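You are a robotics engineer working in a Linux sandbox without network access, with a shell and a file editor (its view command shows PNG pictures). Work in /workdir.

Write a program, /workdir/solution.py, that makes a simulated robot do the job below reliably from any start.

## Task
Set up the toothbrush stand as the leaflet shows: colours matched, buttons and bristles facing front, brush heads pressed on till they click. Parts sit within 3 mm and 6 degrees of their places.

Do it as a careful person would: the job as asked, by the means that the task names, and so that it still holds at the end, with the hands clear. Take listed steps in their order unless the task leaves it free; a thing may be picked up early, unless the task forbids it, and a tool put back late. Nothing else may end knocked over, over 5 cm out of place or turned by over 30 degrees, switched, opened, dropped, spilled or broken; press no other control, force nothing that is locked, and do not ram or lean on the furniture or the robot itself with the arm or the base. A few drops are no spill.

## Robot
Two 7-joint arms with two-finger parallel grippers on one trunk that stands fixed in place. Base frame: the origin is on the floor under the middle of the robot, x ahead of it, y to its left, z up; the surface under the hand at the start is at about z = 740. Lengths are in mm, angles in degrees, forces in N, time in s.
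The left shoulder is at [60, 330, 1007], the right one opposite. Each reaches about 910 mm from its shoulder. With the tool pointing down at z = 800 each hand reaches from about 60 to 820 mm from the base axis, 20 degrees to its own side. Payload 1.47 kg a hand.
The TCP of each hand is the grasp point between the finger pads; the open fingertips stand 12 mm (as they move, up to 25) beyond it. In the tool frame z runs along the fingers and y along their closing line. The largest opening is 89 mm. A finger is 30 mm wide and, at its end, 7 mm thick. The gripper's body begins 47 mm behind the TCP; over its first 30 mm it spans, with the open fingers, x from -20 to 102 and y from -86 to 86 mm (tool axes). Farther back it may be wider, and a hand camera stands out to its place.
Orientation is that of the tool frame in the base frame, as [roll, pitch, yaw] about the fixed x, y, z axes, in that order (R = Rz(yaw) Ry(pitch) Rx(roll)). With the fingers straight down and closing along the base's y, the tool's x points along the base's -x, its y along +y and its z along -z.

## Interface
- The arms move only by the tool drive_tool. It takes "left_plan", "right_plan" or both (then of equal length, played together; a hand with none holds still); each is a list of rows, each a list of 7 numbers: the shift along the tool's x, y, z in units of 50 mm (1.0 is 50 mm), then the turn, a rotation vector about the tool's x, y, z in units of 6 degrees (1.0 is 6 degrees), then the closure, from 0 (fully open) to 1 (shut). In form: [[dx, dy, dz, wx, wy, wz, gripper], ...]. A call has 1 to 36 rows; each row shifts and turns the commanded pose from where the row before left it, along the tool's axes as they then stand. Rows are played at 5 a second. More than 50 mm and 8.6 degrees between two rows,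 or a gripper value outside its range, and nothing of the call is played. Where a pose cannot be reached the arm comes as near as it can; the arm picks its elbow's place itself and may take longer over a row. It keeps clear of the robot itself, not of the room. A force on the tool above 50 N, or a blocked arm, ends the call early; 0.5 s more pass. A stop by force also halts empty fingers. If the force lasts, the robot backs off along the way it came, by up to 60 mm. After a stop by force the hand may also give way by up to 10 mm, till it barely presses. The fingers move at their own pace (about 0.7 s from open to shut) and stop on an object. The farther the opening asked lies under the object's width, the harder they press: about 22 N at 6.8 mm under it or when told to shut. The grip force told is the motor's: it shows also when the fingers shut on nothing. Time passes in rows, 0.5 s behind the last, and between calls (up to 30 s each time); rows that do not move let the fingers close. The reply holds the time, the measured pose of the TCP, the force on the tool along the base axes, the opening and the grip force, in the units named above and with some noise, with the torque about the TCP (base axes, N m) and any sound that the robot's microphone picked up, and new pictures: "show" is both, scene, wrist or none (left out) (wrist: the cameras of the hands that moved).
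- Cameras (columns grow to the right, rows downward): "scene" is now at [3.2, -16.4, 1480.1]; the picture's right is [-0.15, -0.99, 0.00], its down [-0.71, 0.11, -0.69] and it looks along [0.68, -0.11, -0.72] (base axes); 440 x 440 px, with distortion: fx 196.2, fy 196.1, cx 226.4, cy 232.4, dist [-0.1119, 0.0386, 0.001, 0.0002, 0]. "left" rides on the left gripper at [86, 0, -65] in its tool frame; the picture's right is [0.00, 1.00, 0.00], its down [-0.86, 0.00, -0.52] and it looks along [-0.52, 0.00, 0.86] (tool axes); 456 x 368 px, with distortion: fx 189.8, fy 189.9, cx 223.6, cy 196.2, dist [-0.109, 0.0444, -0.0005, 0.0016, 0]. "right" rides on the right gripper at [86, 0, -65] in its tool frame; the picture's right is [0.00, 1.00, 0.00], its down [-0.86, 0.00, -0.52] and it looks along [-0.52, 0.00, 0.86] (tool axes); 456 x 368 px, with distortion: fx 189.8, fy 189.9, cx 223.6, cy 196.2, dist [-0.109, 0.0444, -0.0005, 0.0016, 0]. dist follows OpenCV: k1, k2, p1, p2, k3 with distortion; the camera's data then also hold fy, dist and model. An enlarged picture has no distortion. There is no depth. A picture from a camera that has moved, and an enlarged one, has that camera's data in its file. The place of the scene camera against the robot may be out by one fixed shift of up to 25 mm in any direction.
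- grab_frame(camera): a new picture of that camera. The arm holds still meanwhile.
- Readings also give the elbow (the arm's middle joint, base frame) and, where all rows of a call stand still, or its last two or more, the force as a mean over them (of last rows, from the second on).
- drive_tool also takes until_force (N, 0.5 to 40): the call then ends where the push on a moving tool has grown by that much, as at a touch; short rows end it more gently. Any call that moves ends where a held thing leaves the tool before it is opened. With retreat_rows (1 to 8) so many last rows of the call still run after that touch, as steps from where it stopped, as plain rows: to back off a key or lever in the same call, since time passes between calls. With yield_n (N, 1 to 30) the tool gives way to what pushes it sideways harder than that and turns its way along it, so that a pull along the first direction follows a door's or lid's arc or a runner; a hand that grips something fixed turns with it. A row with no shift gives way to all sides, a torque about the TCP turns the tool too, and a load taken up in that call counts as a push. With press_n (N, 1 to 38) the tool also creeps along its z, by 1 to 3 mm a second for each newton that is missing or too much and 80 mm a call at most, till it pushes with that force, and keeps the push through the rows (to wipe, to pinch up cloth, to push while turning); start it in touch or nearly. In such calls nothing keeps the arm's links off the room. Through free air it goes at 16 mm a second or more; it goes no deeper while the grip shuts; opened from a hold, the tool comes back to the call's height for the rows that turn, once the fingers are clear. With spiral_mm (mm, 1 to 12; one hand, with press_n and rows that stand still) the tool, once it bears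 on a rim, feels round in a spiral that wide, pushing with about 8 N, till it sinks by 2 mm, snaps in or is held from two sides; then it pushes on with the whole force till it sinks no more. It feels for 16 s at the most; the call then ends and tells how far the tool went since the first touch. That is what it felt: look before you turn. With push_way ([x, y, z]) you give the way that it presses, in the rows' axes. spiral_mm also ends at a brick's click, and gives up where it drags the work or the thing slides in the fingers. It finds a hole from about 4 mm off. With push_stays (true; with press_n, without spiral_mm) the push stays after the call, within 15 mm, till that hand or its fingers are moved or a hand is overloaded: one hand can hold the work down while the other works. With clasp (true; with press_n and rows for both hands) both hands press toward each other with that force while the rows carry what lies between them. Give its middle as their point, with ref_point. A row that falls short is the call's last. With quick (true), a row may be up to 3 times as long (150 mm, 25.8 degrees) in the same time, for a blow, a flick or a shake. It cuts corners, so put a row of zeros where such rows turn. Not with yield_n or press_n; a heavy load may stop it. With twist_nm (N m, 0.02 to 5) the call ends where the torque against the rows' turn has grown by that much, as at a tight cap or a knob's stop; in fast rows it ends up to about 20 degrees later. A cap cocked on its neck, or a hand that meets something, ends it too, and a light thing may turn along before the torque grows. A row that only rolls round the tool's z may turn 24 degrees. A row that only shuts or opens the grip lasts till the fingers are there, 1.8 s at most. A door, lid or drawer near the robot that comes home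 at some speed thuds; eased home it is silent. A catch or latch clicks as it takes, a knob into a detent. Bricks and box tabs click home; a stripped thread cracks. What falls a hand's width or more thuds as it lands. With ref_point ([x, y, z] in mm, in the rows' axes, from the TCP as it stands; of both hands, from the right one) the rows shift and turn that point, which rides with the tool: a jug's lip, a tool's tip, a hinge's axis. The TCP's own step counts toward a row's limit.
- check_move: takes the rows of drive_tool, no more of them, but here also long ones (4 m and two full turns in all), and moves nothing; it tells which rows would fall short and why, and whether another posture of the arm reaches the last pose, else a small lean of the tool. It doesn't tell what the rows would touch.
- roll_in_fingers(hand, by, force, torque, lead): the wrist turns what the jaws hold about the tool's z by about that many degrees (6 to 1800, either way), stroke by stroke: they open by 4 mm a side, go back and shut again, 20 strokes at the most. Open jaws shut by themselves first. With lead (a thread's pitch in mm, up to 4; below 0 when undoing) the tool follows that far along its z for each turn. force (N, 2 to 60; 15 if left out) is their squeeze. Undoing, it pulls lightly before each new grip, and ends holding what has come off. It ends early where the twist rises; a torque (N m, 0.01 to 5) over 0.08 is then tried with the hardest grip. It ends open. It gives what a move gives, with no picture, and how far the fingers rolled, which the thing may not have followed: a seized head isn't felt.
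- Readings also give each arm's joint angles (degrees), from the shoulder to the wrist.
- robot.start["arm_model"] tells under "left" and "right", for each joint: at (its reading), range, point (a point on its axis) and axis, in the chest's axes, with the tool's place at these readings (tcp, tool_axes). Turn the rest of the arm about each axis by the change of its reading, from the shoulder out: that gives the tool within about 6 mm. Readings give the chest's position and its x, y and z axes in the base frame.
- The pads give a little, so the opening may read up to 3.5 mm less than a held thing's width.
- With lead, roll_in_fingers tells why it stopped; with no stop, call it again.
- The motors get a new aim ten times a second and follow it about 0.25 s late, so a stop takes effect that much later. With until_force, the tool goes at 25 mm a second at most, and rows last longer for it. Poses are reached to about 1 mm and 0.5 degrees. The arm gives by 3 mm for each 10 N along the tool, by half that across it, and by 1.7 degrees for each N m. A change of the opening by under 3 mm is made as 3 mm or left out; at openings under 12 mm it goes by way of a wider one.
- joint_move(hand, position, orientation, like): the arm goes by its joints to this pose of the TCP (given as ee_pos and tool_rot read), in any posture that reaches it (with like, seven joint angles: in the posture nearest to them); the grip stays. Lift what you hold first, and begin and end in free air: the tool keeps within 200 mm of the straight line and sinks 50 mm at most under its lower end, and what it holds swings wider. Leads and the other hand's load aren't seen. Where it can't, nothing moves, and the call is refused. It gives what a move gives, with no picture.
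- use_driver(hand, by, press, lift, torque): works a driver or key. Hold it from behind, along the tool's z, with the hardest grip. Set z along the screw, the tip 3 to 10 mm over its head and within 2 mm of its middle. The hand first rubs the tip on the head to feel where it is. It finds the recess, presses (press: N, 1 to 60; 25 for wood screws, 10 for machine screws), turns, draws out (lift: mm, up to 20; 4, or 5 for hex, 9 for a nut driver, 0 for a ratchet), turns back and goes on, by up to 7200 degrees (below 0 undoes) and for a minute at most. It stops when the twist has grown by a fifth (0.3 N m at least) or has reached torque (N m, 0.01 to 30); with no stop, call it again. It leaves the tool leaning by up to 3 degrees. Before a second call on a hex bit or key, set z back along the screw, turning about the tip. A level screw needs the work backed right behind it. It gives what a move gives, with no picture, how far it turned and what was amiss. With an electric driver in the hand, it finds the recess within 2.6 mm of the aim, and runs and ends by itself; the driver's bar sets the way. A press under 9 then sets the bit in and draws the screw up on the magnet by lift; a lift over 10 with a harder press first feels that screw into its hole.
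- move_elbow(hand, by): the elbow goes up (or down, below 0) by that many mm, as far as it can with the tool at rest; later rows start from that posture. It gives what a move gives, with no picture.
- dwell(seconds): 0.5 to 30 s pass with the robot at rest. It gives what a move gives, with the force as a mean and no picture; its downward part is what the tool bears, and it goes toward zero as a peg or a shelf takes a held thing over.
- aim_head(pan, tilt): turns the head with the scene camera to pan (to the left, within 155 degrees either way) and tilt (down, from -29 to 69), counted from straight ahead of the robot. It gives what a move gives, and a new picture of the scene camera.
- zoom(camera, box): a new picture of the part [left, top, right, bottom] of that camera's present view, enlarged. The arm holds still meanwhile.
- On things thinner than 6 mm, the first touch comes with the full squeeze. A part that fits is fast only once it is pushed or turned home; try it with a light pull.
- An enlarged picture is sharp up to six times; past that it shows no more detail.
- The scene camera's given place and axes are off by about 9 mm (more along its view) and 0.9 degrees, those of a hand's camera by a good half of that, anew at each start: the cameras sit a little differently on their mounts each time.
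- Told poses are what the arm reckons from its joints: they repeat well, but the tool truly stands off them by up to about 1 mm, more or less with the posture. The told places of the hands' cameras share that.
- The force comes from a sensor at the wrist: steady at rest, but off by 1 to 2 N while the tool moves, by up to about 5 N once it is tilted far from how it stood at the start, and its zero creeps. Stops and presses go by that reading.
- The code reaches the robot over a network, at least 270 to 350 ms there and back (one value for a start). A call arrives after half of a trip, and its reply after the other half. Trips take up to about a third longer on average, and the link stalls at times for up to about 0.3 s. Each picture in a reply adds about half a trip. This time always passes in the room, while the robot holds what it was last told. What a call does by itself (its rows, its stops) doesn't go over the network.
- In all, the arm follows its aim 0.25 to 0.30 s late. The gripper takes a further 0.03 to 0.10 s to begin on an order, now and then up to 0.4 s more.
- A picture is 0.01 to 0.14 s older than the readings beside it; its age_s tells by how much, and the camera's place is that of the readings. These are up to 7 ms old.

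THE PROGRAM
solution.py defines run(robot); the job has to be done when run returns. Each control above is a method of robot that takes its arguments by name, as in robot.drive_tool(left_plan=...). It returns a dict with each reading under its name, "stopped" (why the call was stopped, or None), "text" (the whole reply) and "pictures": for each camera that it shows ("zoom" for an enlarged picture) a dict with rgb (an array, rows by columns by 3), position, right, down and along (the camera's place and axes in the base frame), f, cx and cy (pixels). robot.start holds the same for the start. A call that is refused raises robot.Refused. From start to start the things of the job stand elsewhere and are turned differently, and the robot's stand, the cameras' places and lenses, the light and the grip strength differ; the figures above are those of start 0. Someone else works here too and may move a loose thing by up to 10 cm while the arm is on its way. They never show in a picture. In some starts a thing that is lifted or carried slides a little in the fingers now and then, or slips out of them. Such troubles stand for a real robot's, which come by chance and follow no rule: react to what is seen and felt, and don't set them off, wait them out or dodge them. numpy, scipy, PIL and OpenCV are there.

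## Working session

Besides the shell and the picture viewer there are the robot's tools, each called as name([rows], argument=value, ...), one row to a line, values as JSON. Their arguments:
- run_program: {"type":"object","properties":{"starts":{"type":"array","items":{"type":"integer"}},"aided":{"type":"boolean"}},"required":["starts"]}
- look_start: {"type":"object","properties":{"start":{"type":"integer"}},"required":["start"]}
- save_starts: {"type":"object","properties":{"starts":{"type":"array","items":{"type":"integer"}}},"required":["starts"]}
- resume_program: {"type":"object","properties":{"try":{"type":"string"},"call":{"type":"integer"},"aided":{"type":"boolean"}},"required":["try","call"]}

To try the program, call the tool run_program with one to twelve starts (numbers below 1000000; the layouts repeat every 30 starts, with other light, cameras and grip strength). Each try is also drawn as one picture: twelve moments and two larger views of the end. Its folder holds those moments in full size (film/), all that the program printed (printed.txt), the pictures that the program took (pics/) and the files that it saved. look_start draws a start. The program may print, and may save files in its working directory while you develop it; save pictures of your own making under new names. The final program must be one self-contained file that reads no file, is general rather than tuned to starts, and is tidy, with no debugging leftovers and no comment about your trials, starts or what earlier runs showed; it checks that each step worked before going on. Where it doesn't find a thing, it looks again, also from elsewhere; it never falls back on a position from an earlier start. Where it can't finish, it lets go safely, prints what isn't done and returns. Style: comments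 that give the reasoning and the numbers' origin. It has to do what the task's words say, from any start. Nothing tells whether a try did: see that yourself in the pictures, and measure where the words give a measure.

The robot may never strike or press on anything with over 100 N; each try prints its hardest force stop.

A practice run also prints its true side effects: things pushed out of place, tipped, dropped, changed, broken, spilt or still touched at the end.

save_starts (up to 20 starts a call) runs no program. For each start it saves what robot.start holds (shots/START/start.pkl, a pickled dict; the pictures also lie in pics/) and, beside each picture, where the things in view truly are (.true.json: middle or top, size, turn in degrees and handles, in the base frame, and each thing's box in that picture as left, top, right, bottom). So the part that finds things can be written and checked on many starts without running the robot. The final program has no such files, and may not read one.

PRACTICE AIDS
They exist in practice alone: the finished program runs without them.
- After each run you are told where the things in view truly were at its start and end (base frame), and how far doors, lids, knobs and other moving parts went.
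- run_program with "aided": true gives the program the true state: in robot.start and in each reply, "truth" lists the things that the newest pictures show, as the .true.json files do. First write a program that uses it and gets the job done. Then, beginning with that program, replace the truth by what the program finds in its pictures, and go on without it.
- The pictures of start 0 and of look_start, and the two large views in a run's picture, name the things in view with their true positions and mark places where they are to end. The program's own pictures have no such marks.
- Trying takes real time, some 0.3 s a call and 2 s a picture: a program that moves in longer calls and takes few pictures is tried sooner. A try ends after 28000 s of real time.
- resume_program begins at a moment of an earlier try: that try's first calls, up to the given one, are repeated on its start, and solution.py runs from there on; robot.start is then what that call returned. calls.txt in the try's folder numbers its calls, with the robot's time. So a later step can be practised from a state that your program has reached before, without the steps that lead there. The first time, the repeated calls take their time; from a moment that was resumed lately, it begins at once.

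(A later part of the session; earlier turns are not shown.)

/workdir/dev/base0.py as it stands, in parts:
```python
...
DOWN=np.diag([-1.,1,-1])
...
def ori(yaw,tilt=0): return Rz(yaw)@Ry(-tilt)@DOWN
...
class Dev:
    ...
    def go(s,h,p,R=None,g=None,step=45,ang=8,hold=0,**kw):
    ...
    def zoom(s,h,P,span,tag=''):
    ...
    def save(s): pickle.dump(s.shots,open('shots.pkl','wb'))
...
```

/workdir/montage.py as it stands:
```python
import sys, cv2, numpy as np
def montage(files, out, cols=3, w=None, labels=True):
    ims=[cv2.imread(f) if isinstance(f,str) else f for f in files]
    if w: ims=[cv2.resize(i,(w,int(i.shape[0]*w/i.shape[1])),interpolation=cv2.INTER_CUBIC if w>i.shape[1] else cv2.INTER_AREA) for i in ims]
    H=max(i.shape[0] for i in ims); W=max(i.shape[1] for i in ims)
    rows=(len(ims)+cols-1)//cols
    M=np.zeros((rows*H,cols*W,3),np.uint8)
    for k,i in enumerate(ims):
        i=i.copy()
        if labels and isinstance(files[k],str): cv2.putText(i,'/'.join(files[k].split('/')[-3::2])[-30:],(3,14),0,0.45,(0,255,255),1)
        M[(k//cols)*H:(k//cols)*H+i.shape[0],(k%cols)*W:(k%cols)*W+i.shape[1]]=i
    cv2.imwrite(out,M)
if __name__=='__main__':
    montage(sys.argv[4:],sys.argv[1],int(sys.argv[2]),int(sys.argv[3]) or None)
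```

View /tmp/m.png

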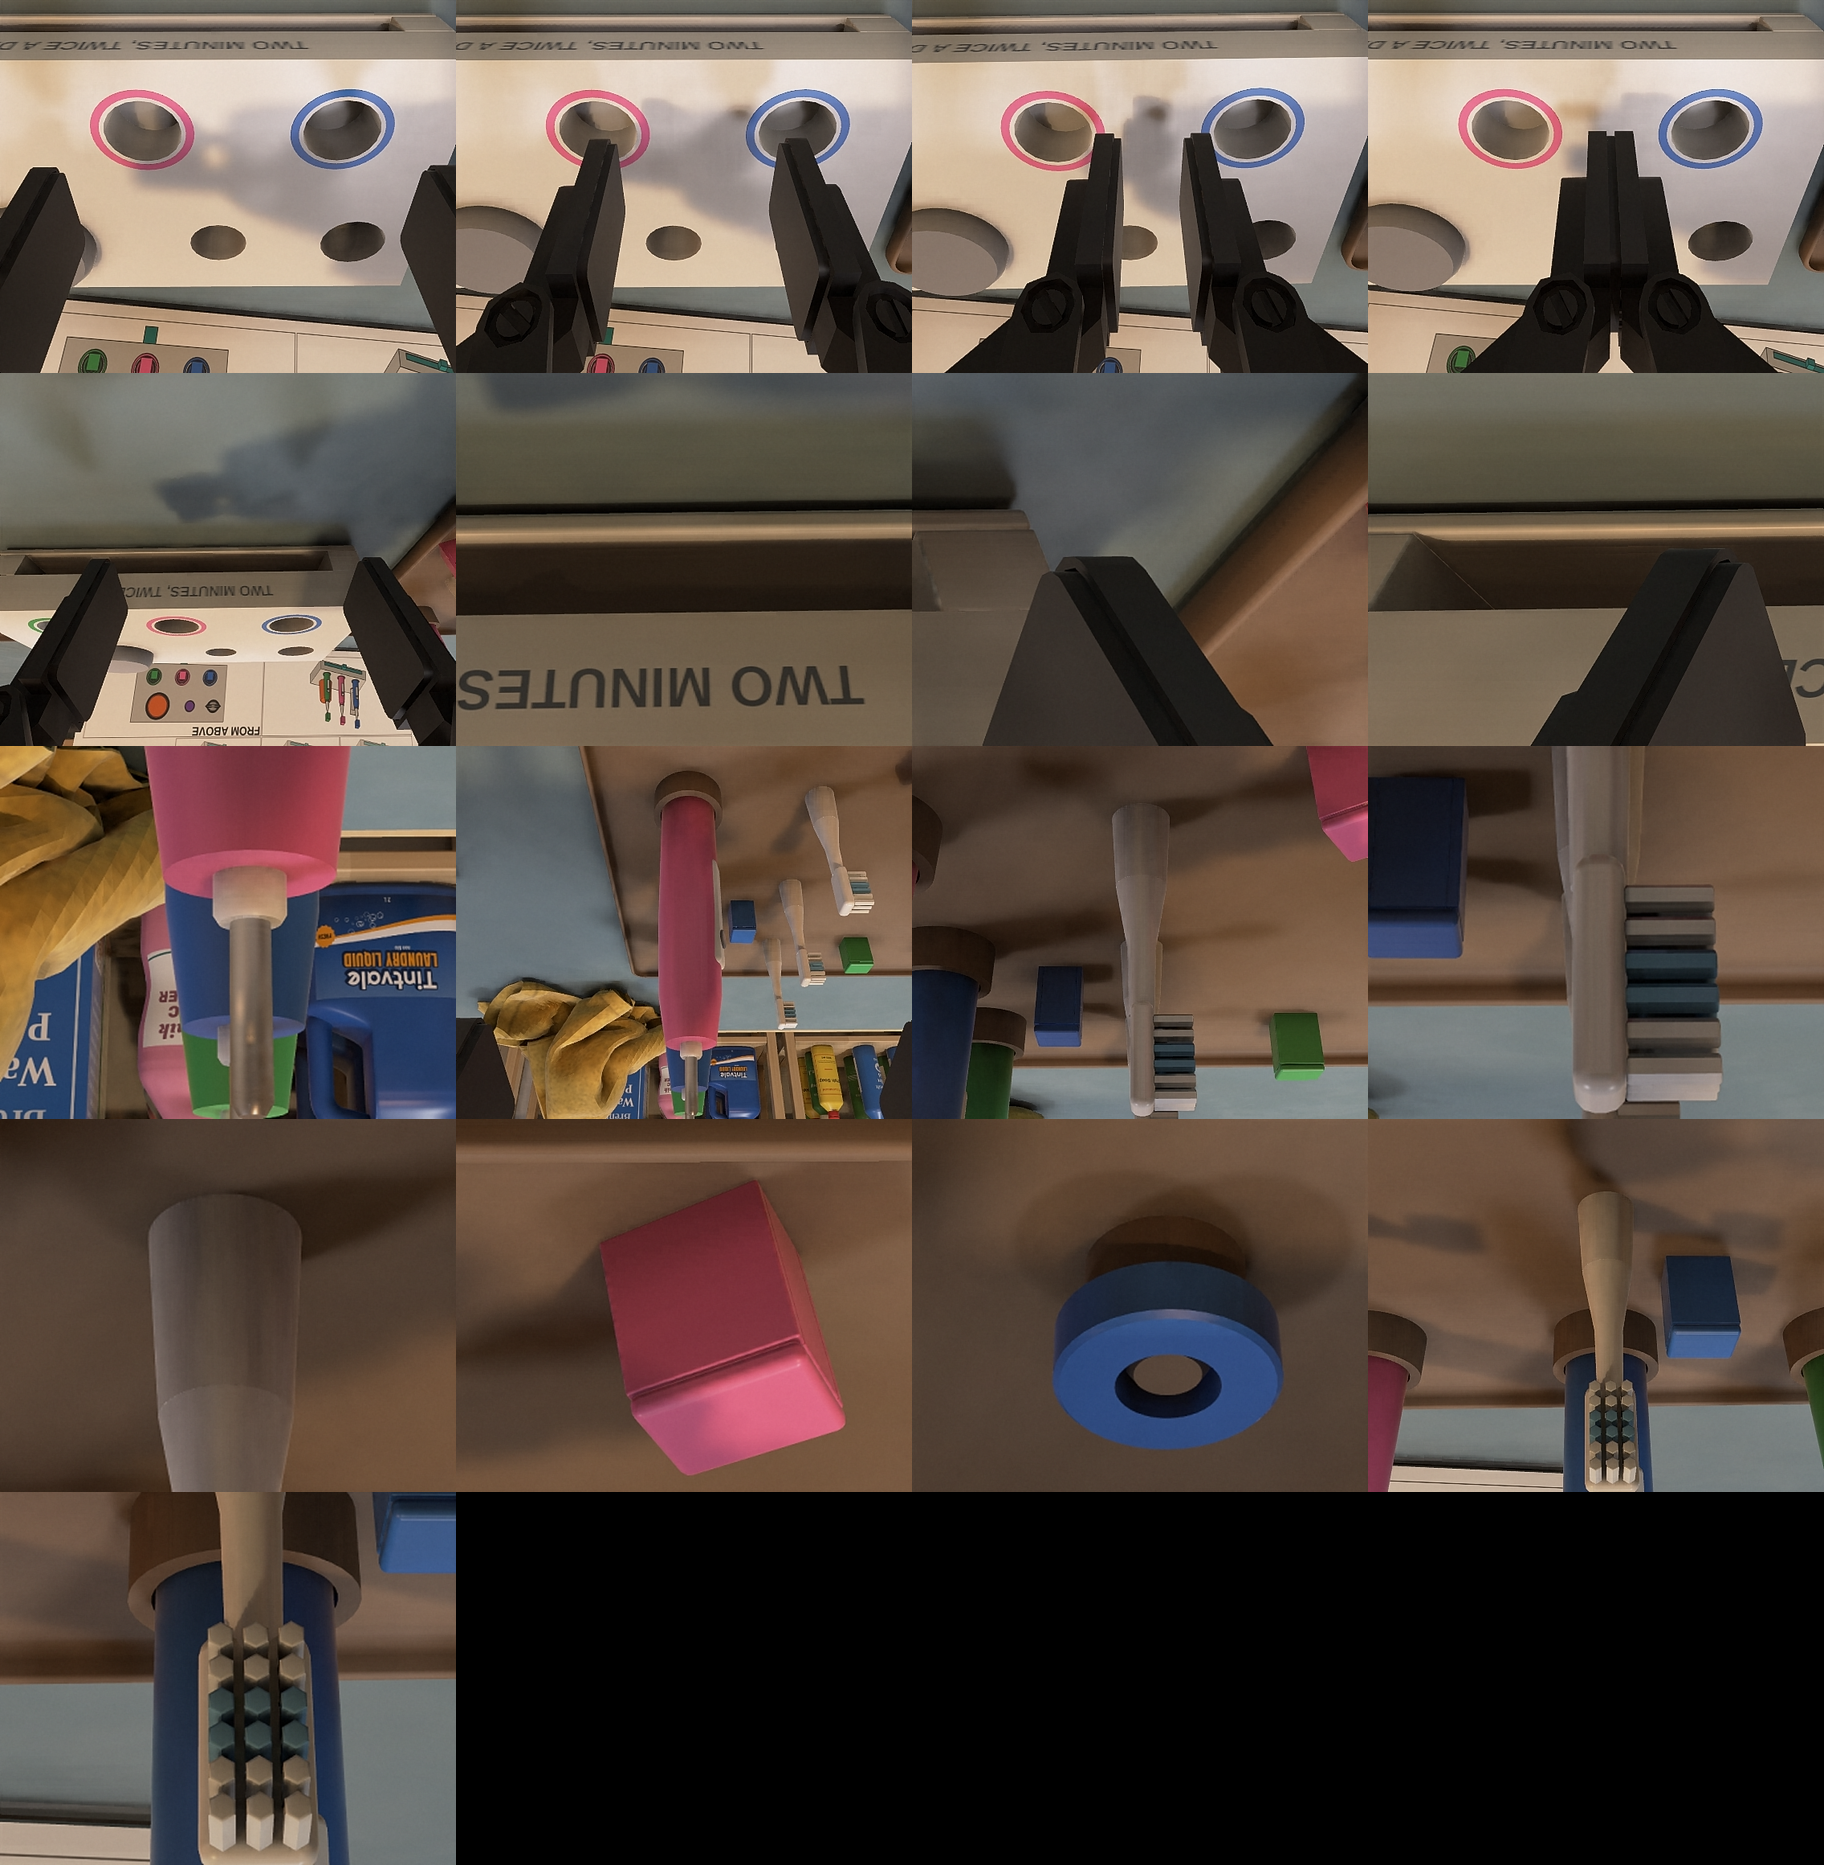

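```bash
cd /workdir; cat > dev/vis0.py <<'EOF'
import numpy as np, cv2, pickle
from scipy.spatial.transform import Rotation as Rot
from scipy.optimize import least_squares
class View:
    def __init__(s,pic,corr=np.zeros(6)):
        s.rgb=pic['rgb']; s.f=pic['f']; s.c=np.array([pic['cx'],pic['cy']])
        A=np.array([pic['right'],pic['down'],pic['along']]); u,_,vt=np.linalg.svd(A); s.A0=u@vt; s.C0=np.array(pic['position'],float)
        s.img=s.rgb.astype(np.float32); s.set(corr)
    def set(s,corr):
        s.C=s.C0+s.A0.T@corr[:3]; s.A=Rot.from_rotvec(np.radians(corr[3:6])).as_matrix().T@s.A0
    def proj(s,P):
        d=(np.asarray(P)-s.C)@s.A.T; return d[...,:2]/d[...,2:]*s.f+s.c
    def ray(s,uv):
        uv=np.asarray(uv,float); x=(uv-s.c)/s.f; return np.concatenate([x,np.ones(x.shape[:-1]+(1,))],-1)@s.A
    def plane(s,uv,z):
        r=s.ray(uv); return s.C+r*((z-s.C[2])/r[...,2:])
    def onplane(s,uv,P,n):
        r=s.ray(uv); return s.C+r*(((np.array(P)-s.C)@n)/(r@n))[...,None]
    def ortho(s,O,ex,ey,w,h,res):
        xs=np.arange(-w/2,w/2,res); ys=np.arange(-h/2,h/2,res)
        P=np.array(O)+xs[None,:,None]*np.array(ex)+ys[:,None,None]*np.array(ey)
        uv=s.proj(P).astype(np.float32); return cv2.remap(s.rgb,uv[...,0],uv[...,1],cv2.INTER_CUBIC)
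def edges(img,uv,n,w):
    t=np.arange(-w,w+.01,.5); G=(uv[:,None]+t[None,:,None]*n[:,None]).astype(np.float32)
    prof=cv2.remap(img,G[...,0],G[...,1],cv2.INTER_LINEAR,borderMode=cv2.BORDER_REPLICATE).reshape(len(uv),len(t),-1)
    from scipy.ndimage import gaussian_filter1d
    g=np.linalg.norm(gaussian_filter1d(prof,1.5,axis=1,order=1,mode='nearest'),axis=2)*2
    i=np.clip(g.argmax(1),1,len(t)-2); k=np.arange(len(uv))
    a,b,c=g[k,i-1],g[k,i],g[k,i+1]; off=t[i]+.5*np.clip(.5*(a-c)/(a-2*b+c-1e-9),-1,1)
    H,W=img.shape[:2]; ok=(uv[:,0]>w)&(uv[:,0]<W-w)&(uv[:,1]>w)&(uv[:,1]<H-w)
    return off,b*ok
EOF
cat > dev/cal0.py <<'EOF'
import sys; sys.path.insert(0,'/workdir/dev'); sys.path.insert(0,'/workdir')
from vis0 import *
from montage import montage
S=pickle.load(open('runs/004_start4/shots.pkl','rb'))
V=[View(s['pic']) for s in S if s['tag']=='cal']
obs=[]
for k,v in enumerate(V):
    hsv=cv2.cvtColor(v.rgb,cv2.COLOR_RGB2HSV)
    for j,(h0,h1) in enumerate(((100,120),(160,180),(45,80))):
        m=((hsv[...,0]>=h0)&(hsv[...,0]<=h1)&(hsv[...,1]>70)).astype(np.uint8)
        cs,_=cv2.findContours(m,cv2.RETR_EXTERNAL,cv2.CHAIN_APPROX_NONE)
        for c in cs:
            if len(c)<60: continue
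            P=v.plane(c[:,0].astype(float),780)[:,:2]
            A=np.c_[2*P,np.ones(len(P))]; x=np.linalg.lstsq(A,(P**2).sum(1),rcond=None)[0]; r=np.sqrt(x[2]+x[:2]@x[:2])
            e=np.std(np.linalg.norm(P-x[:2],axis=1))
            if 16<r<24 and e<.6: obs.append((k,j,v.proj(np.r_[x[:2],780]))); 
def res(p):
    out=[]
    for v in V: v.set(p[:6])
    for k,j,uv in obs: out+=list(V[k].proj(np.r_[p[7+2*j:9+2*j],p[6]])-uv)
    return np.array(out)
r=least_squares(res,np.r_[np.zeros(6),780,420,50,420,-25,420,-100]); print(len(obs),r.x.round(2),np.std(r.fun))
p=r.x
# refine with edges: all circles
th=np.linspace(0,2*np.pi,48,endpoint=False); U=np.c_[np.cos(th),np.sin(th),0*th]
for v in V: v.set(p[:6])
O=[v.ortho([450,-25,p[6]],[0,-1,0],[-1,0,0],260,170,.4)[...,::-1].copy() for v in V]
np.save('/tmp/p.npy',p)
for k in range(len(V)):
    print(k,[ (V[k].plane(uv,p[6])[:2]-p[7+2*j:9+2*j]).round(2).tolist() for kk,j,uv in obs if kk==k])
cv2.imwrite('/tmp/m.png',cv2.resize(np.median(np.array(O),0).astype(np.uint8),None,fx=2,fy=2))
EOF
python3 dev/cal0.py
```

```text
29 [-1.5100e+00 -9.6000e-01  6.2300e+00  2.9000e-01 -1.5000e-01  9.6000e-01
  7.8177e+02  4.2615e+02  3.6280e+01  4.2507e+02 -3.6190e+01  4.2392e+02
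 -1.0851e+02] 0.43108421345455106
0 [[-0.03, 0.06], [0.13, 0.16], [0.17, 0.26]]
1 [[-0.0, 0.08], [0.03, 0.07]]
2 [[-0.06, -0.32], [-0.07, -0.4]]
3 [[0.56, -0.01], [0.62, 0.16]]
4 [[0.29, 0.44]]
5 [[-0.02, -0.23]]
6 [[-0.09, 0.01], [-0.13, 0.09], [0.01, -0.03]]
7 [[-0.2, -0.14], [-0.25, -0.29]]
8 [[-0.11, -0.12], [-0.0, 0.02]]
9 [[-0.29, -0.13], [-0.1, 0.01], [0.02, 0.15]]
10 [[0.16, 0.21]]
11 [[-0.05, 0.2], [0.13, 0.24]]
12 [[-0.03, 1.47], [-0.03, 0.78]]
13 [[0.05, -0.45], [-0.22, -0.52], [-0.35, -0.32]]
```

View /tmp/m.png

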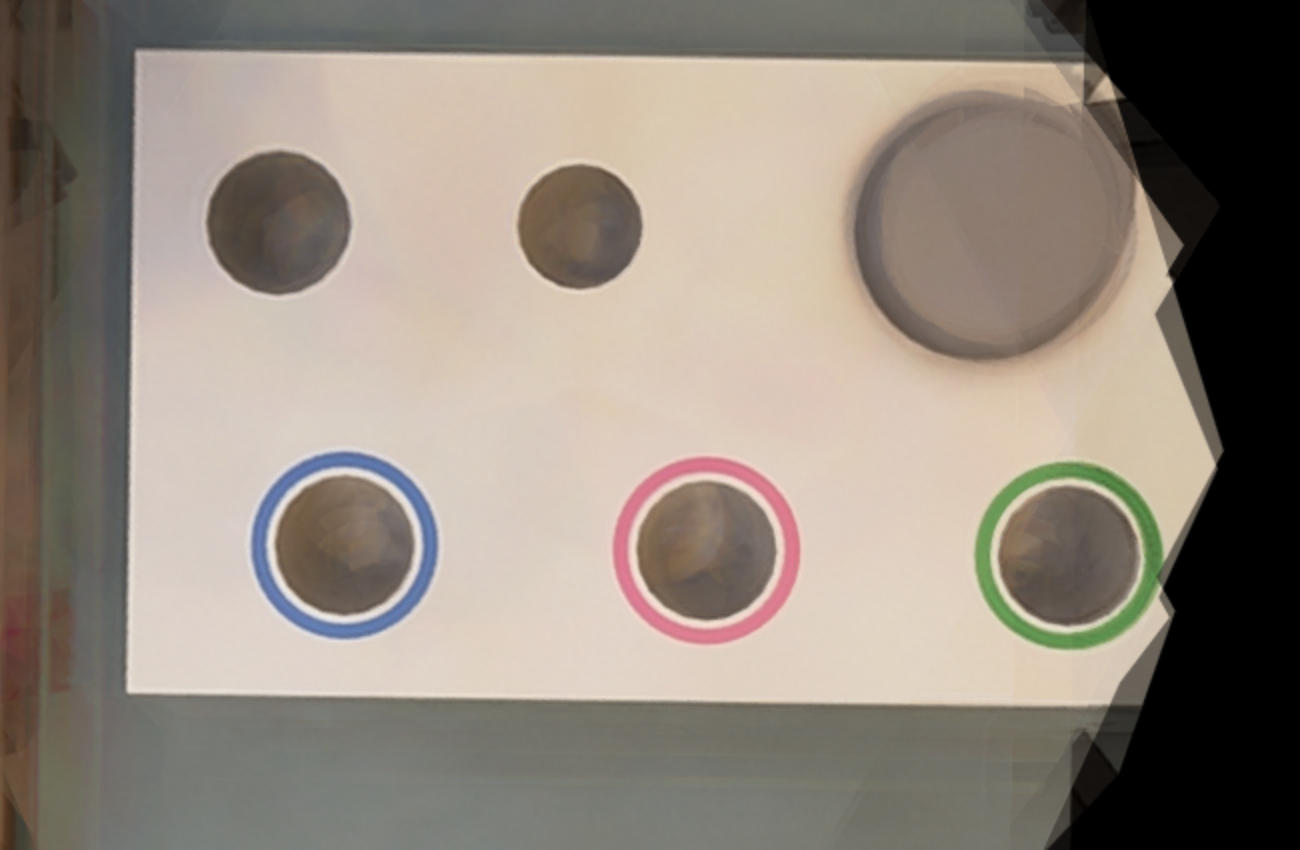

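```bash
cd /workdir; cat dev/base0.py > solution.py; cat >> solution.py <<'EOF'
def run(robot):
    d=Dev(robot); h='right'
    d.go('left',[350,350,1050],DOWN)
    S=np.array([455,-36,782.])
    d.go(h,[450,-36,1000],DOWN)
    for z,yaws in ((950,(0,-90,-180,-270)),(860,(-270,-180,-90,0))):
        for y in yaws:
            d.go(h,[450,-36,z],ori(y),hold=2)
            d.zoom(h,S,290 if z>900 else 240,'cal')
    for y,t in ((0,-20),(-90,-20),(-90,20),(0,20)):
        R=ori(y,t); d.go(h,S-R[:,2]*130,R,hold=2)
        d.zoom(h,S,280,'cal')
    d.go(h,[440,-36,860],DOWN,hold=2)
    cmd=np.zeros(3)
    def step(v,n=1,pic=False):
        nonlocal cmd
        cmd=cmd+v
        d.r=robot.drive_tool(right_plan=[list(np.array(v)/50/n)+[0]*4]*n)
        print('STEP',cmd.round(2),(np.array(d.r['right_ee_pos'])-[440,-36,860])*[-1,1,-1],d.r['right_tool_rot'],d.r['right_joint angles'],d.r['t'])
        if pic: d.zoom(h,S,200,'step')
    step([0,0,0],pic=True)
    for k in range(8): step([.25,0,0],pic=k%2)
    for k in range(8): step([-.25,0,0],pic=k%2)
    for k in range(5): step([0,.3,0])
    for k in range(5): step([0,-.3,0])
    for k in range(5): step([0,0,2])
    for k in range(3): step([0,0,-10]); step([0,0,10],n=3)
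    # slot, from the front
    d.go(h,[320,-36,880],DOWN)
    d.go(h,[325,-36,830],ori(0,15),hold=2)
    d.zoom(h,[395,-36,760],290,'front')
    d.zoom(h,[395,-36-95,760],70,'front')
    d.zoom(h,[395,-36+95,760],70,'front')
    d.go(h,[330,-36,950],DOWN)
    d.go(h,[334,-325,930],DOWN,hold=2)
    d.zoom(h,[334,-325,750],240,'pan')
    d.go(h,[300,-325,830],ori(-90,0),hold=2)
    d.zoom(h,[300,-325,750],70,'pan')
    d.go(h,[320,-240,830],ori(-90,20),hold=2)
    d.zoom(h,[334,-240,750],100,'pan')
    d.go(h,[350,-240,920],ori(0,20))
    d.go(h,[420,-240,890],ori(0,20),hold=2)
    d.zoom(h,[485,-245,806],170,'tube')
    d.go(h,[360,-290,850],ori(0,20),hold=2)
    d.zoom(h,[425,-297,787],120,'timer')
    d.go(h,[360,-395,880],ori(0,20))
    d.go(h,[400,-395,850],ori(0,20),hold=2)
    d.zoom(h,[485,-395,782],130,'beaker')
    d.go(h,[400,-395,960],ori(0,0))
    d.go(h,[485,-160,960],ori(-90,20))
    d.go(h,[485,-180,890],ori(-90,20),hold=2)
    d.zoom(h,[485,-245,806],170,'tubeside')
    d.go(h,[485,-180,960],ori(-90,0))
    d.go(h,[540,-245,940],ori(-180,10),hold=2)
    d.zoom(h,[485,-245,806],170,'tubeback')
    d.go(h,[400,-245,1000],ori(0,0))
    d.save()
EOF
```

```text
(no output)
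```

run_program(starts=[4])

```text
start 4: the program ran to its end; ended at 145 s after 102 calls; force stops 0; side effects: none; picture: runs/005_start4/film.png
truly, at the start (base frame, mm): toothbrush handle middle [515.0, 255.0, 821.0], turned -115.0 degrees; name ring middle [315.0, 175.0, 754.0], turned -90.0 degrees; bristle hood middle [476.0, 282.0, 756.0], turned -2.0 degrees; toothbrush handle middle [515.0, 175.0, 821.0], turned -75.0 degrees; name ring middle [315.0, 335.0, 754.0], turned -90.0 degrees; bristle hood middle [396.0, 144.0, 756.0], turned -55.0 degrees; toothbrush handle middle [515.0, 335.0, 821.0], turned -60.0 degrees; name ring middle [315.0, 255.0, 754.0], turned -90.0 degrees; bristle hood middle [377.0, 335.0, 756.0], turned -90.0 degrees; drip pan middle [334.0, -325.0, 751.0], turned -90.0 degrees; mint paste tube middle [485.0, -245.0, 806.0], turned -90.0 degrees; sand timer middle [425.0, -297.0, 787.0], turned 152.0 degrees; rinsing beaker middle [485.0, -395.0, 782.0], turned -90.0 degrees; click-on brush head middle [443.0, 335.0, 780.0], turned -90.0 degrees; click-on brush head middle [443.0, 255.0, 780.0], turned -90.0 degrees; click-on brush head middle [443.0, 175.0, 780.0], turned -90.0 degrees
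truly, at the end (base frame, mm): toothbrush handle middle [515.0, 255.0, 821.0], turned -115.0 degrees; name ring middle [315.0, 175.0, 754.0], turned -90.0 degrees; bristle hood middle [476.0, 282.0, 756.0], turned -2.0 degrees; toothbrush handle middle [515.0, 175.0, 821.0], turned -75.0 degrees; name ring middle [315.0, 335.0, 754.0], turned -90.0 degrees; bristle hood middle [396.0, 144.0, 756.0], turned -55.0 degrees; toothbrush handle middle [515.0, 335.0, 821.0], turned -60.0 degrees; name ring middle [315.0, 255.0, 754.0], turned -90.0 degrees; bristle hood middle [377.0, 335.0, 756.0], turned -90.0 degrees; drip pan middle [334.0, -325.0, 751.0], turned -90.0 degrees; mint paste tube middle [485.0, -245.0, 806.0], turned -90.0 degrees; sand timer middle [425.0, -297.0, 787.0], turned 152.0 degrees; rinsing beaker middle [485.0, -395.0, 782.0], turned -90.0 degrees; click-on brush head middle [443.0, 335.0, 780.0], turned -90.0 degrees; click-on brush head middle [443.0, 255.0, 780.0], turned -90.0 degrees; click-on brush head middle [443.0, 175.0, 780.0], turned -90.0 degrees
3  0.1] [-0.3 -0.1 -0.1] F [0.1, -0.2, 0.0] w 88.7 J [38.9, -44.4, -45.6, 170.0, -39.9, 51.9, -59.8] 
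zoom pan [184. 162. 262. 225.] 5.77 times; it has an f, cx and cy of its own (373, 456, 3)
right to [ 320. -240.  830.] err [ 0.4 -0.2  0.4] [ 0.2  -0.19  0.07] F [0.1, -0.6, 0.2] w 88.7 J [56.9, -18.0, -27.2, 157.5, -31.5, 54.0, -36.2] 
zoom pan [178. 119. 302. 218.] 3.59 times; it has an f, cx and cy of its own (373, 456, 3)
right to [ 350. -240.  920.] err [-0.2 -0.1 -0.2] [ 0.   0.3 -0.2] F [-0.1, -0.1, -0.1] w 88.7 J [61.6, -58.2, -39.7, 165.0, -53.2, 58.9, -120.5] 
right to [ 420. -240.  890.] err [ 0.7 -0.3  0.5] [-0.09 -0.2   0.17] F [-0.1, -0.3, -0.2] w 88.7 J [69.3, -39.4, -55.6, 156.3, -60.4, 43.3, -120.6] 
zoom tube [142. 146. 296. 271.] 2.85 times; it has an f, cx and cy of its own (373, 456, 3)
right to [ 360. -290.  850.] err [-0.8  1.1  0.1] [ 0.   0.3 -0.3] F [0.1, -0.3, 0.0] w 88.7 J [51.9, -51.0, -55.2, 170.8, -69.4, 43.6, -124.2] 
zoom timer [157. 181. 274. 275.] 3.78 times; it has an f, cx and cy of its own (373, 456, 3)
right to [ 360. -395.  880.] err [1.3 0.3 0.2] [-0.  -0.2  0. ] F [-0.1, -0.2, -0.1] w 88.7 J [36.2, -66.1, -59.9, 167.7, -66.2, 54.7, -150.3] 
right to [ 400. -395.  850.] err [-0.6 -0.1 -0.8] [ 0.09 -0.1   0.03] F [0.1, -0.4, 0.0] w 88.7 J [48.1, -54.0, -72.0, 162.0, -74.9, 44.1, -143.2] 
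zoom beaker [165. 186. 281. 279.] 3.82 times; it has an f, cx and cy of its own (373, 456, 3)
right to [ 400. -395.  960.] err [0.4 0.4 0.3] [-0.  -0.3 -0. ] F [0.3, -0.4, -0.5] w 88.7 J [59.9, -50.0, -56.6, 138.2, -40.8, 78.2, -154.7] 
right to [ 485. -160.  960.] err [-1.4 -1.4 -0.5] [-0.    0.47  0.23] F [0.1, -0.1, 0.0] w 88.7 J [65.7, 6.8, -37.3, 111.7, -13.8, 73.4, -56.8] 
right to [ 485. -180.  890.] err [ 0.2 -0.2  0.8] [-0.2   0.19  0.13] F [0.1, -0.1, -0.1] w 88.7 J [66.7, 11.0, -41.0, 120.0, -12.4, 61.3, -57.6] 
zoom tubeside [146. 147. 300. 271.] 2.86 times; it has an f, cx and cy of its own (373, 456, 3)
right to [ 485. -180.  960.] err [-0.2  1.9 -1.4] [ 0.1 -0.3 -0.1] F [0.1, 0.3, -0.4] w 88.7 J [62.8, -4.3, -42.2, 122.0, -3.3, 60.8, -67.6] 
right to [ 540. -245.  940.] err [-0.5 -0.4 -0.1] [ 0.1  -0.   -0.02] F [-0.1, 0.1, 0.2] w 88.7 J [54.3, 18.4, -50.9, 104.2, 15.5, 74.8, -1.8] 
zoom tubeback [157. 137. 290. 244.] 3.34 times; it has an f, cx and cy of its own (373, 456, 3)
right to [ 400. -245. 1000.] err [ 0.3 -0.2 -0.1] [-0.1  0.1 -0.2] F [0.0, -0.2, 0.3] w 88.7 J [-33.4, -32.6, 39.2, 134.1, 20.7, 73.4, 175.2]
```

```bash
cd /workdir; grep STEP runs/005_start4/printed.txt | cut -c5-170 | tr -s ' '; python3 - <<'EOF'
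import pickle,cv2,sys
sys.path.insert(0,'.')
from montage import montage
S=pickle.load(open('runs/005_start4/shots.pkl','rb'))
for i,s in enumerate(S): print(i,s['tag'],end='; ')
montage([s['pic']['rgb'][::-1,::-1,::-1].copy() for s in S[20:]],'/tmp/m.png',4)
EOF
```

```text
 [0. 0. 0.] [ 0.8 0.5 -0.1] [179.7, -0.2, -179.8] [86.6, 15.5, -50.8, 123.1, 16.6, 48.1, -154.6] 50.0
 [0.25 0. 0. ] [ 0.8 0.5 -0.1] [179.7, -0.2, -179.8] [86.6, 15.5, -50.8, 123.1, 16.6, 48.1, -154.6] 51.7
 [0.5 0. 0. ] [ 0.8 0.5 -0.1] [179.7, -0.2, -179.8] [86.6, 15.5, -50.8, 123.1, 16.6, 48.1, -154.6] 52.8
 [0.75 0. 0. ] [ 0.8 0.4 -0.1] [179.7, -0.2, -179.8] [86.6, 15.5, -50.8, 123.1, 16.6, 48.1, -154.6] 54.4
 [1. 0. 0.] [ 0.8 0.4 -0.1] [179.7, -0.2, -179.8] [86.6, 15.5, -50.8, 123.1, 16.6, 48.1, -154.6] 55.4
 [1.25 0. 0. ] [ 0.8 0.5 -0.1] [179.7, -0.2, -179.8] [86.6, 15.5, -50.8, 123.1, 16.6, 48.1, -154.6] 57.0
 [1.5 0. 0. ] [ 1.7 0.5 -0.1] [179.7, -0.2, -179.8] [86.8, 15.4, -50.8, 123.3, 16.5, 48.0, -154.4] 58.1
 [1.75 0. 0. ] [ 1.7 0.5 -0.1] [179.7, -0.2, -179.8] [86.8, 15.4, -50.8, 123.3, 16.5, 48.0, -154.4] 59.7
 [2. 0. 0.] [ 1.7 0.5 -0.1] [179.7, -0.2, -179.8] [86.8, 15.4, -50.8, 123.3, 16.5, 48.0, -154.4] 60.8
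 [1.75 0. 0. ] [ 1.7 0.5 -0.1] [179.7, -0.2, -179.8] [86.8, 15.4, -50.8, 123.3, 16.5, 48.0, -154.4] 62.5
 [1.5 0. 0. ] [ 1.7 0.5 -0.1] [179.7, -0.2, -179.8] [86.8, 15.4, -50.8, 123.3, 16.5, 48.0, -154.4] 63.6
 [1.25 0. 0. ] [ 1.7 0.5 -0.1] [179.7, -0.2, -179.8] [86.8, 15.4, -50.8, 123.3, 16.5, 48.0, -154.4] 65.2
 [1. 0. 0.] [ 1.7 0.5 -0.1] [179.7, -0.2, -179.8] [86.8, 15.4, -50.8, 123.3, 16.5, 48.0, -154.4] 66.4
 [0.75 0. 0. ] [0.5 0.4 0.1] [179.7, -0.2, -179.8] [86.6, 15.5, -50.7, 123.1, 16.6, 48.1, -154.6] 68.0
 [0.5 0. 0. ] [0.6 0.3 0.1] [179.7, -0.2, -179.8] [86.6, 15.5, -50.7, 123.1, 16.6, 48.1, -154.6] 69.1
 [0.25 0. 0. ] [0.6 0.4 0.1] [179.7, -0.2, -179.8] [86.6, 15.5, -50.7, 123.1, 16.6, 48.1, -154.6] 70.7
 [0. 0. 0.] [0.6 0.4 0.1] [179.7, -0.2, -179.8] [86.6, 15.5, -50.7, 123.1, 16.6, 48.1, -154.6] 71.8
 [0. 0.3 0. ] [0.6 0.4 0.1] [179.7, -0.2, -179.8] [86.6, 15.5, -50.7, 123.1, 16.6, 48.1, -154.6] 73.4
 [0. 0.6 0. ] [0.6 0.4 0.1] [179.7, -0.2, -179.8] [86.6, 15.5, -50.7, 123.1, 16.6, 48.1, -154.6] 74.5
 [0. 0.9 0. ] [ 0.6 1.5 -0. ] [179.7, -0.2, -179.8] [86.5, 15.7, -50.6, 123.0, 16.7, 48.1, -154.5] 75.6
 [0. 1.2 0. ] [ 0.6 1.5 -0. ] [179.7, -0.2, -179.8] [86.5, 15.7, -50.6, 123.0, 16.7, 48.1, -154.5] 76.7
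 [0. 1.5 0. ] [ 0.6 1.5 -0. ] [179.7, -0.2, -179.8] [86.5, 15.7, -50.6, 123.0, 16.7, 48.1, -154.5] 77.8
 [0. 1.2 0. ] [ 0.6 1.5 -0. ] [179.7, -0.2, -179.8] [86.5, 15.7, -50.6, 123.0, 16.7, 48.1, -154.5] 78.9
 [0. 0.9 0. ] [ 0.6 1.5 -0. ] [179.7, -0.2, -179.8] [86.5, 15.7, -50.6, 123.0, 16.7, 48.1, -154.5] 80.0
 [0. 0.6 0. ] [ 0.6 1.5 -0. ] [179.7, -0.2, -179.8] [86.5, 15.7, -50.6, 123.0, 16.7, 48.1, -154.5] 81.1
 [0. 0.3 0. ] [0.7 0.4 0.3] [179.7, -0.2, -179.8] [86.6, 15.5, -50.7, 123.1, 16.6, 48.1, -154.5] 82.2
 [ 0. -0. 0.] [0.7 0.5 0.2] [179.7, -0.2, -179.8] [86.5, 15.5, -50.7, 123.1, 16.6, 48.1, -154.5] 83.2
 [ 0. -0. 2.] [0.7 0.3 2.2] [179.8, -0.2, -179.8] [86.3, 15.8, -50.5, 123.2, 16.9, 47.8, -154.7] 84.3
 [ 0. -0. 4.] [0.7 0.3 4. ] [179.8, -0.2, -179.8] [86.1, 16.0, -50.2, 123.3, 17.1, 47.6, -154.9] 85.5
 [ 0. -0. 6.] [0.8 0.2 6.2] [179.8, -0.2, -179.8] [86.0, 16.3, -50.0, 123.4, 17.4, 47.3, -155.1] 86.6
 [ 0. -0. 8.] [0.7 0.3 8.2] [179.7, -0.2, -179.8] [85.8, 16.5, -49.8, 123.5, 17.7, 47.0, -155.3] 87.6
 [ 0. -0. 10.] [ 0.8 0.4 10.5] [179.7, -0.2, -179.8] [85.5, 16.8, -49.5, 123.6, 18.0, 46.7, -155.6] 88.7
 [ 0. -0. 0.] [-0.1 0. 0.4] [179.7, -0.1, -179.8] [87.7, 16.0, -52.0, 123.1, 17.4, 48.2, -155.3] 89.8
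 [ 0. -0. 10.] [ 0.5 0.3 10. ] [179.7, -0.2, -179.8] [86.8, 17.2, -50.9, 123.5, 18.7, 47.0, -156.0] 91.2
 [ 0. -0. 0.] [-0. -0.1 -0.2] [179.7, -0.1, -179.8] [87.3, 15.7, -51.6, 123.1, 17.0, 48.1, -155.0] 92.3
 [ 0. -0. 10.] [ 0.6 0.4 10.2] [179.7, -0.2, -179.8] [86.3, 17.1, -50.4, 123.5, 18.5, 46.9, -155.9] 93.8
 [ 0. -0. 0.] [-0.1 0.1 0.1] [179.7, -0.1, -179.8] [86.8, 15.7, -51.1, 123.1, 16.9, 48.1, -154.9] 94.9
 [ 0. -0. 10.] [-0.4 0. 9.5] [179.8, -0.2, -179.8] [85.8, 16.9, -50.0, 123.4, 18.2, 47.0, -155.8] 96.4
0 cal; 1 cal; 2 cal; 3 cal; 4 cal; 5 cal; 6 cal; 7 cal; 8 cal; 9 cal; 10 cal; 11 cal; 12 step; 13 step; 14 step; 15 step; 16 step; 17 step; 18 step; 19 step; 20 step; 21 front; 22 front; 23 front; 24 pan; 25 pan; 26 pan; 27 tube; 28 timer; 29 beaker; 30 tubeside; 31 tubeback; 
```

View /tmp/m.png

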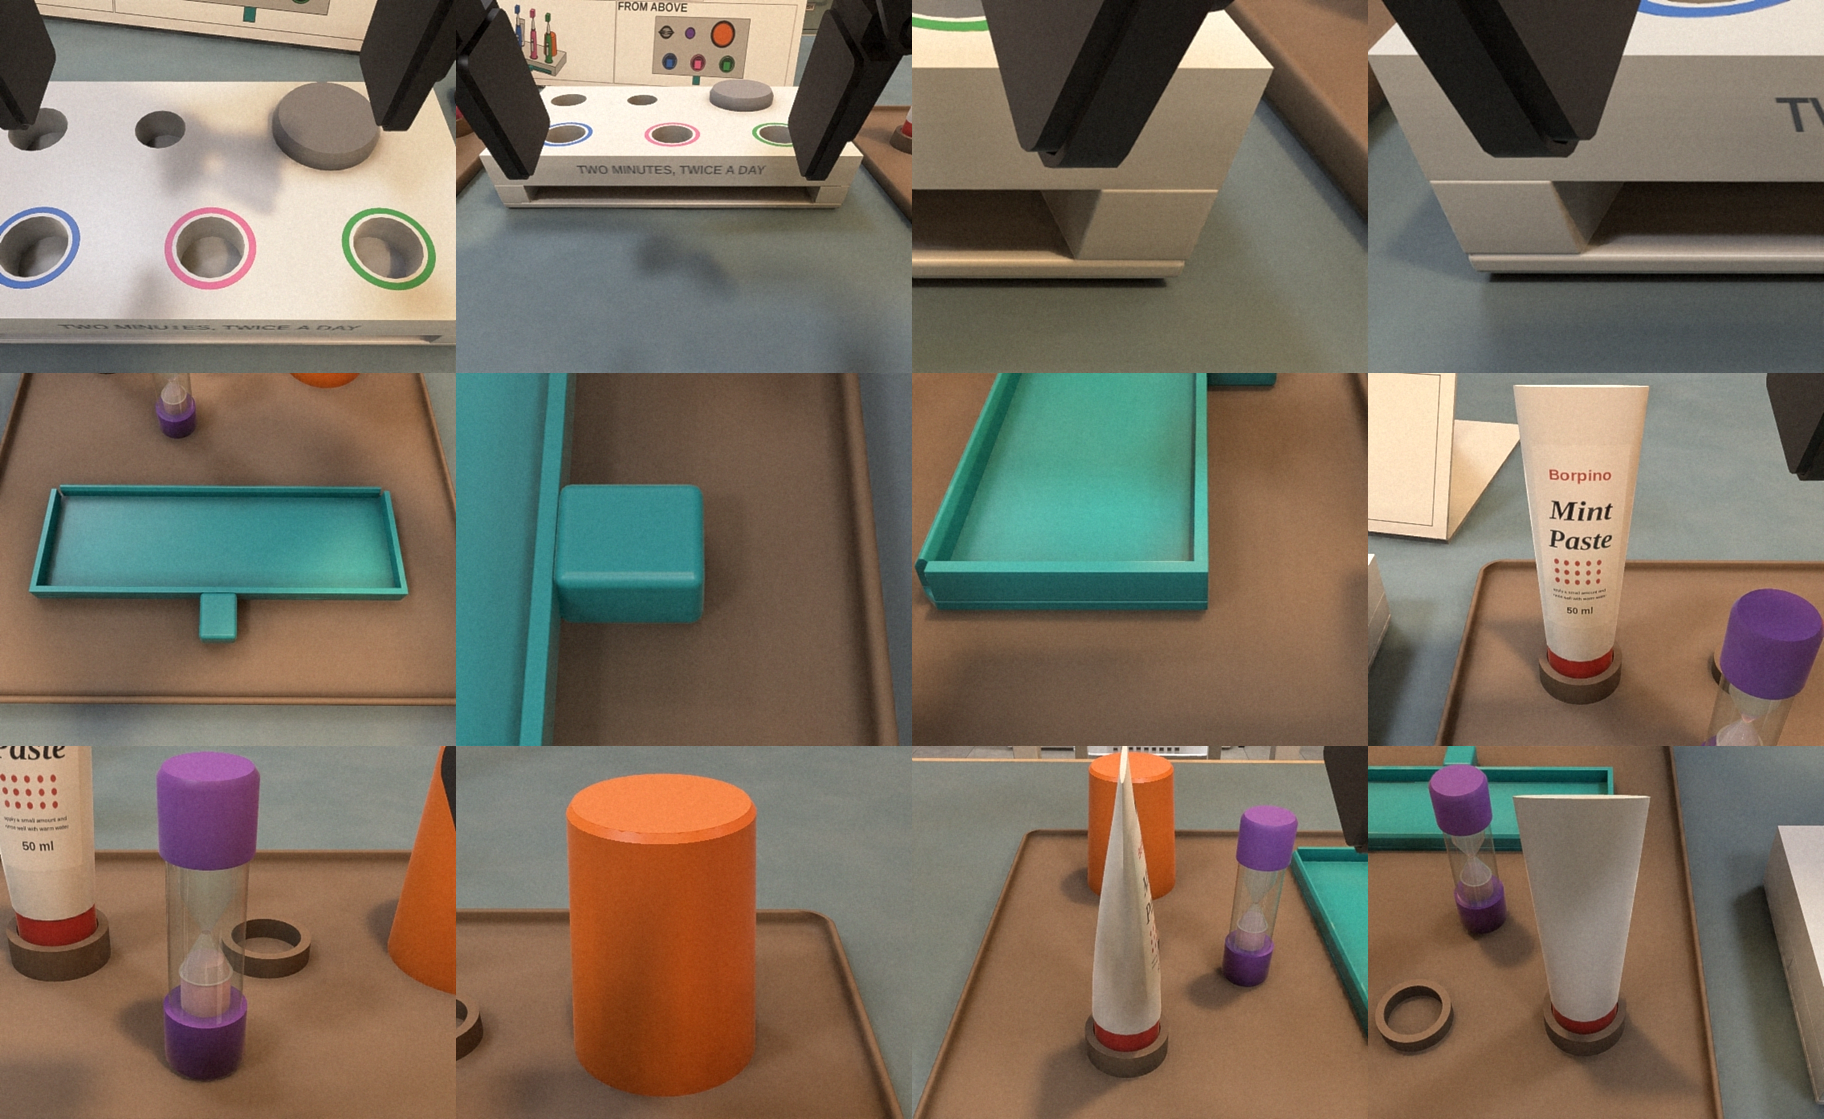

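```bash
cd /workdir; cat > dev/cal1.py <<'EOF'
import sys; sys.path.insert(0,'/workdir/dev'); sys.path.insert(0,'/workdir')
from vis0 import *
np.set_printoptions(suppress=True,linewidth=200)
SL=pickle.load(open('runs/004_start4/shots.pkl','rb')); SR=pickle.load(open('runs/005_start4/shots.pkl','rb'))
VL=[View(s['pic']) for s in SL if s['tag']=='cal'][:12]; VR=[View(s['pic']) for s in SR if s['tag']=='cal']
V=VL+VR; hand=[0]*len(VL)+[1]*len(VR)
# right init from ring centres
obs=[]
for k,v in enumerate(VR):
    hsv=cv2.cvtColor(v.rgb,cv2.COLOR_RGB2HSV)
    for j,(h0,h1) in enumerate(((100,120),(160,180),(45,80))):
        m=((hsv[...,0]>=h0)&(hsv[...,0]<=h1)&(hsv[...,1]>70)).astype(np.uint8)
        for c in cv2.findContours(m,cv2.RETR_EXTERNAL,cv2.CHAIN_APPROX_NONE)[0]:
            if len(c)<60: continue
            P=v.plane(c[:,0].astype(float),780)[:,:2]
            x=np.linalg.lstsq(np.c_[2*P,np.ones(len(P))],(P**2).sum(1),rcond=None)[0]; r=np.sqrt(x[2]+x[:2]@x[:2])
            if 16<r<24 and np.std(np.linalg.norm(P-x[:2],axis=1))<.6: obs.append((k,j,v.proj(np.r_[x[:2],780])))
pl=np.load('/tmp/p.npy')
def res(p):
    for v in VR: v.set(p[:6])
    return np.concatenate([VR[k].proj(np.r_[pl[7+2*j:9+2*j],pl[6]])-uv for k,j,uv in obs])
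pr=least_squares(res,np.zeros(6)).x; print(pr)
th=np.linspace(0,2*np.pi,40,endpoint=False)
# geometry g: spacing, r_hole, r_in, r_out, tube(x,y,r), timer(x,y,r), boss(x,y,r,h), front, back, left, right
g0=np.array([72.3,13.8,15.7,18.7, 64.5,86.5,14.3, 64.5,26.3,12.4, 64.5,-58,24,10, -30,99.5,115.5,-115.5])
def model(g):
    P=[];T=[]
    def circ(x,y,r,z=0): P.append(np.c_[x+r*np.cos(th),y+r*np.sin(th),z+0*th]); T.append(np.c_[-np.sin(th),np.cos(th),0*th])
    for j in (1,0,-1):
        for r in g[1:4]: circ(0,j*g[0],r)
    circ(*g[4:7]); circ(*g[7:10]); circ(*g[10:14])
    t=np.linspace(-1,1,40)
    for x in g[14:16]: P.append(np.c_[x+0*t,105*t,0*t]); T.append(np.c_[0*t,1+0*t,0*t])
    for y in g[16:18]: P.append(np.c_[35+55*t,y+0*t,0*t]); T.append(np.c_[1+0*t,0*t,0*t])
    return np.vstack(P),np.vstack(T)
def world(p):
    P,T=model(p[16:34]); R=Rot.from_euler('z',p[15],degrees=True).as_matrix(); return P@R.T+p[12:15],T@R.T
p=np.r_[pl[:6],pr,425.07,-36.19,pl[6],-0.88,g0,np.zeros(3*len(V))]
def setv(p):
    for k,v in enumerate(V):
        v.set(p[6*hand[k]:6*hand[k]+6]); v.C=v.C+p[34+3*k:37+3*k]
for it,w in enumerate((1.3,1.0,.8,.8)):
    setv(p); P,T=world(p); M=[]
    for v in V:
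        uv=v.proj(P); t=v.proj(P+T*.1)-uv; n=np.c_[t[:,1],-t[:,0]]/np.linalg.norm(t,axis=1)[:,None]
        sc=v.f/np.linalg.norm(P.mean(0)-v.C)
        off,st=edges(v.img,uv,n,np.ceil(2*w*sc)/2+.5)
        dark=cv2.erode(v.rgb.max(2),np.ones((7,7)))[np.clip(uv[:,1].astype(int),0,372),np.clip(uv[:,0].astype(int),0,455)]<45
        ok=(st>8)&~dark; M.append((ok,(uv+off[:,None]*n)[ok],n[ok]))
    def res(p):
        setv(p); P,_=world(p)
        e=np.concatenate([((v.proj(P[ok])-q)*n).sum(1) for v,(ok,q,n) in zip(V,M)])/.3
        e=np.sign(e)*np.sqrt(np.log1p(e**2))
        return np.r_[e,p[34:]/.3*3]
    r=least_squares(res,p,max_nfev=15); p=r.x
    print(np.median(abs(r.fun))*.3); print(p[:6].round(2),p[6:12].round(2),p[12:16].round(2)); print(p[16:34].round(2))
print(p[34:].reshape(-1,3).round(1).T)
np.save('dev/cal4.npy',p)
EOF
python3 dev/cal1.py
```

```text
[-5.8133217  -2.03488314 -4.75508008 -0.78879269  0.12893543 -0.10507553]
0.1685466421138373
[-2.99 -1.19  7.59  0.25  0.32  0.1 ] [-5.97 -0.74 -1.8  -0.38  0.21 -0.47] [426.14 -36.03 781.51   0.18]
[  71.92   13.82   15.49   18.58   63.99   85.95   14.22   63.97   25.97   12.33   63.65  -56.93   23.93    8.52  -30.02   98.04  114.97 -114.97]
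0.10847037081759998
[-3.43 -1.27  8.34  0.24  0.46 -0.13] [-5.62  0.21 -0.3  -0.11  0.23 -0.57] [426.64 -35.82 781.4    0.45]
[  71.69   13.76   15.5    18.52   63.77   85.66   14.18   63.74   25.86   12.28   63.46  -55.54   23.76    8.13  -29.95   97.65  114.62 -114.52]
0.09486753745368134
[-3.49 -1.29  8.49  0.24  0.47 -0.14] [-5.59  0.26 -0.03 -0.09  0.25 -0.57] [426.71 -35.79 781.36   0.46]
[  71.65   13.76   15.51   18.51   63.73   85.6    14.18   63.7    25.86   12.29   63.68  -54.17   23.19    8.75  -29.93   97.58  114.54 -114.42]
0.09241032155204405
[-3.5  -1.29  8.49  0.24  0.47 -0.14] [-5.58  0.26 -0.04 -0.09  0.25 -0.56] [426.71 -35.79 781.37   0.46]
[  71.65   13.76   15.51   18.52   63.73   85.6    14.18   63.7    25.86   12.29   63.69  -53.79   22.99    8.95  -29.93   97.58  114.54 -114.42]
[[ 0.3  0.2  0.6  0.3  0.8  0.9  0.8  0.6  0.4  0.5  0.4  0.4 -0.4 -0.3 -0.6 -0.7 -0.6 -0.5 -0.4 -0.6 -0.9 -0.5 -0.2 -0.5]
 [ 0.6  0.4  0.5  0.2  0.3  0.7  0.3  0.5  0.6  0.8  0.1  0.3 -0.3 -0.5 -0.7 -0.6 -0.4 -0.7 -0.6 -0.4 -0.5 -0.2 -0.6  0.1]
 [-0.3 -0.6 -0.4 -0.2 -0.1  0.2  0.2  0.1  0.2  0.4  0.7 -0.5 -0.2 -0.2 -0.1 -0.3 -0.1  0.5  0.6  0.1 -0.2 -0.2  0.2  0. ]]
```

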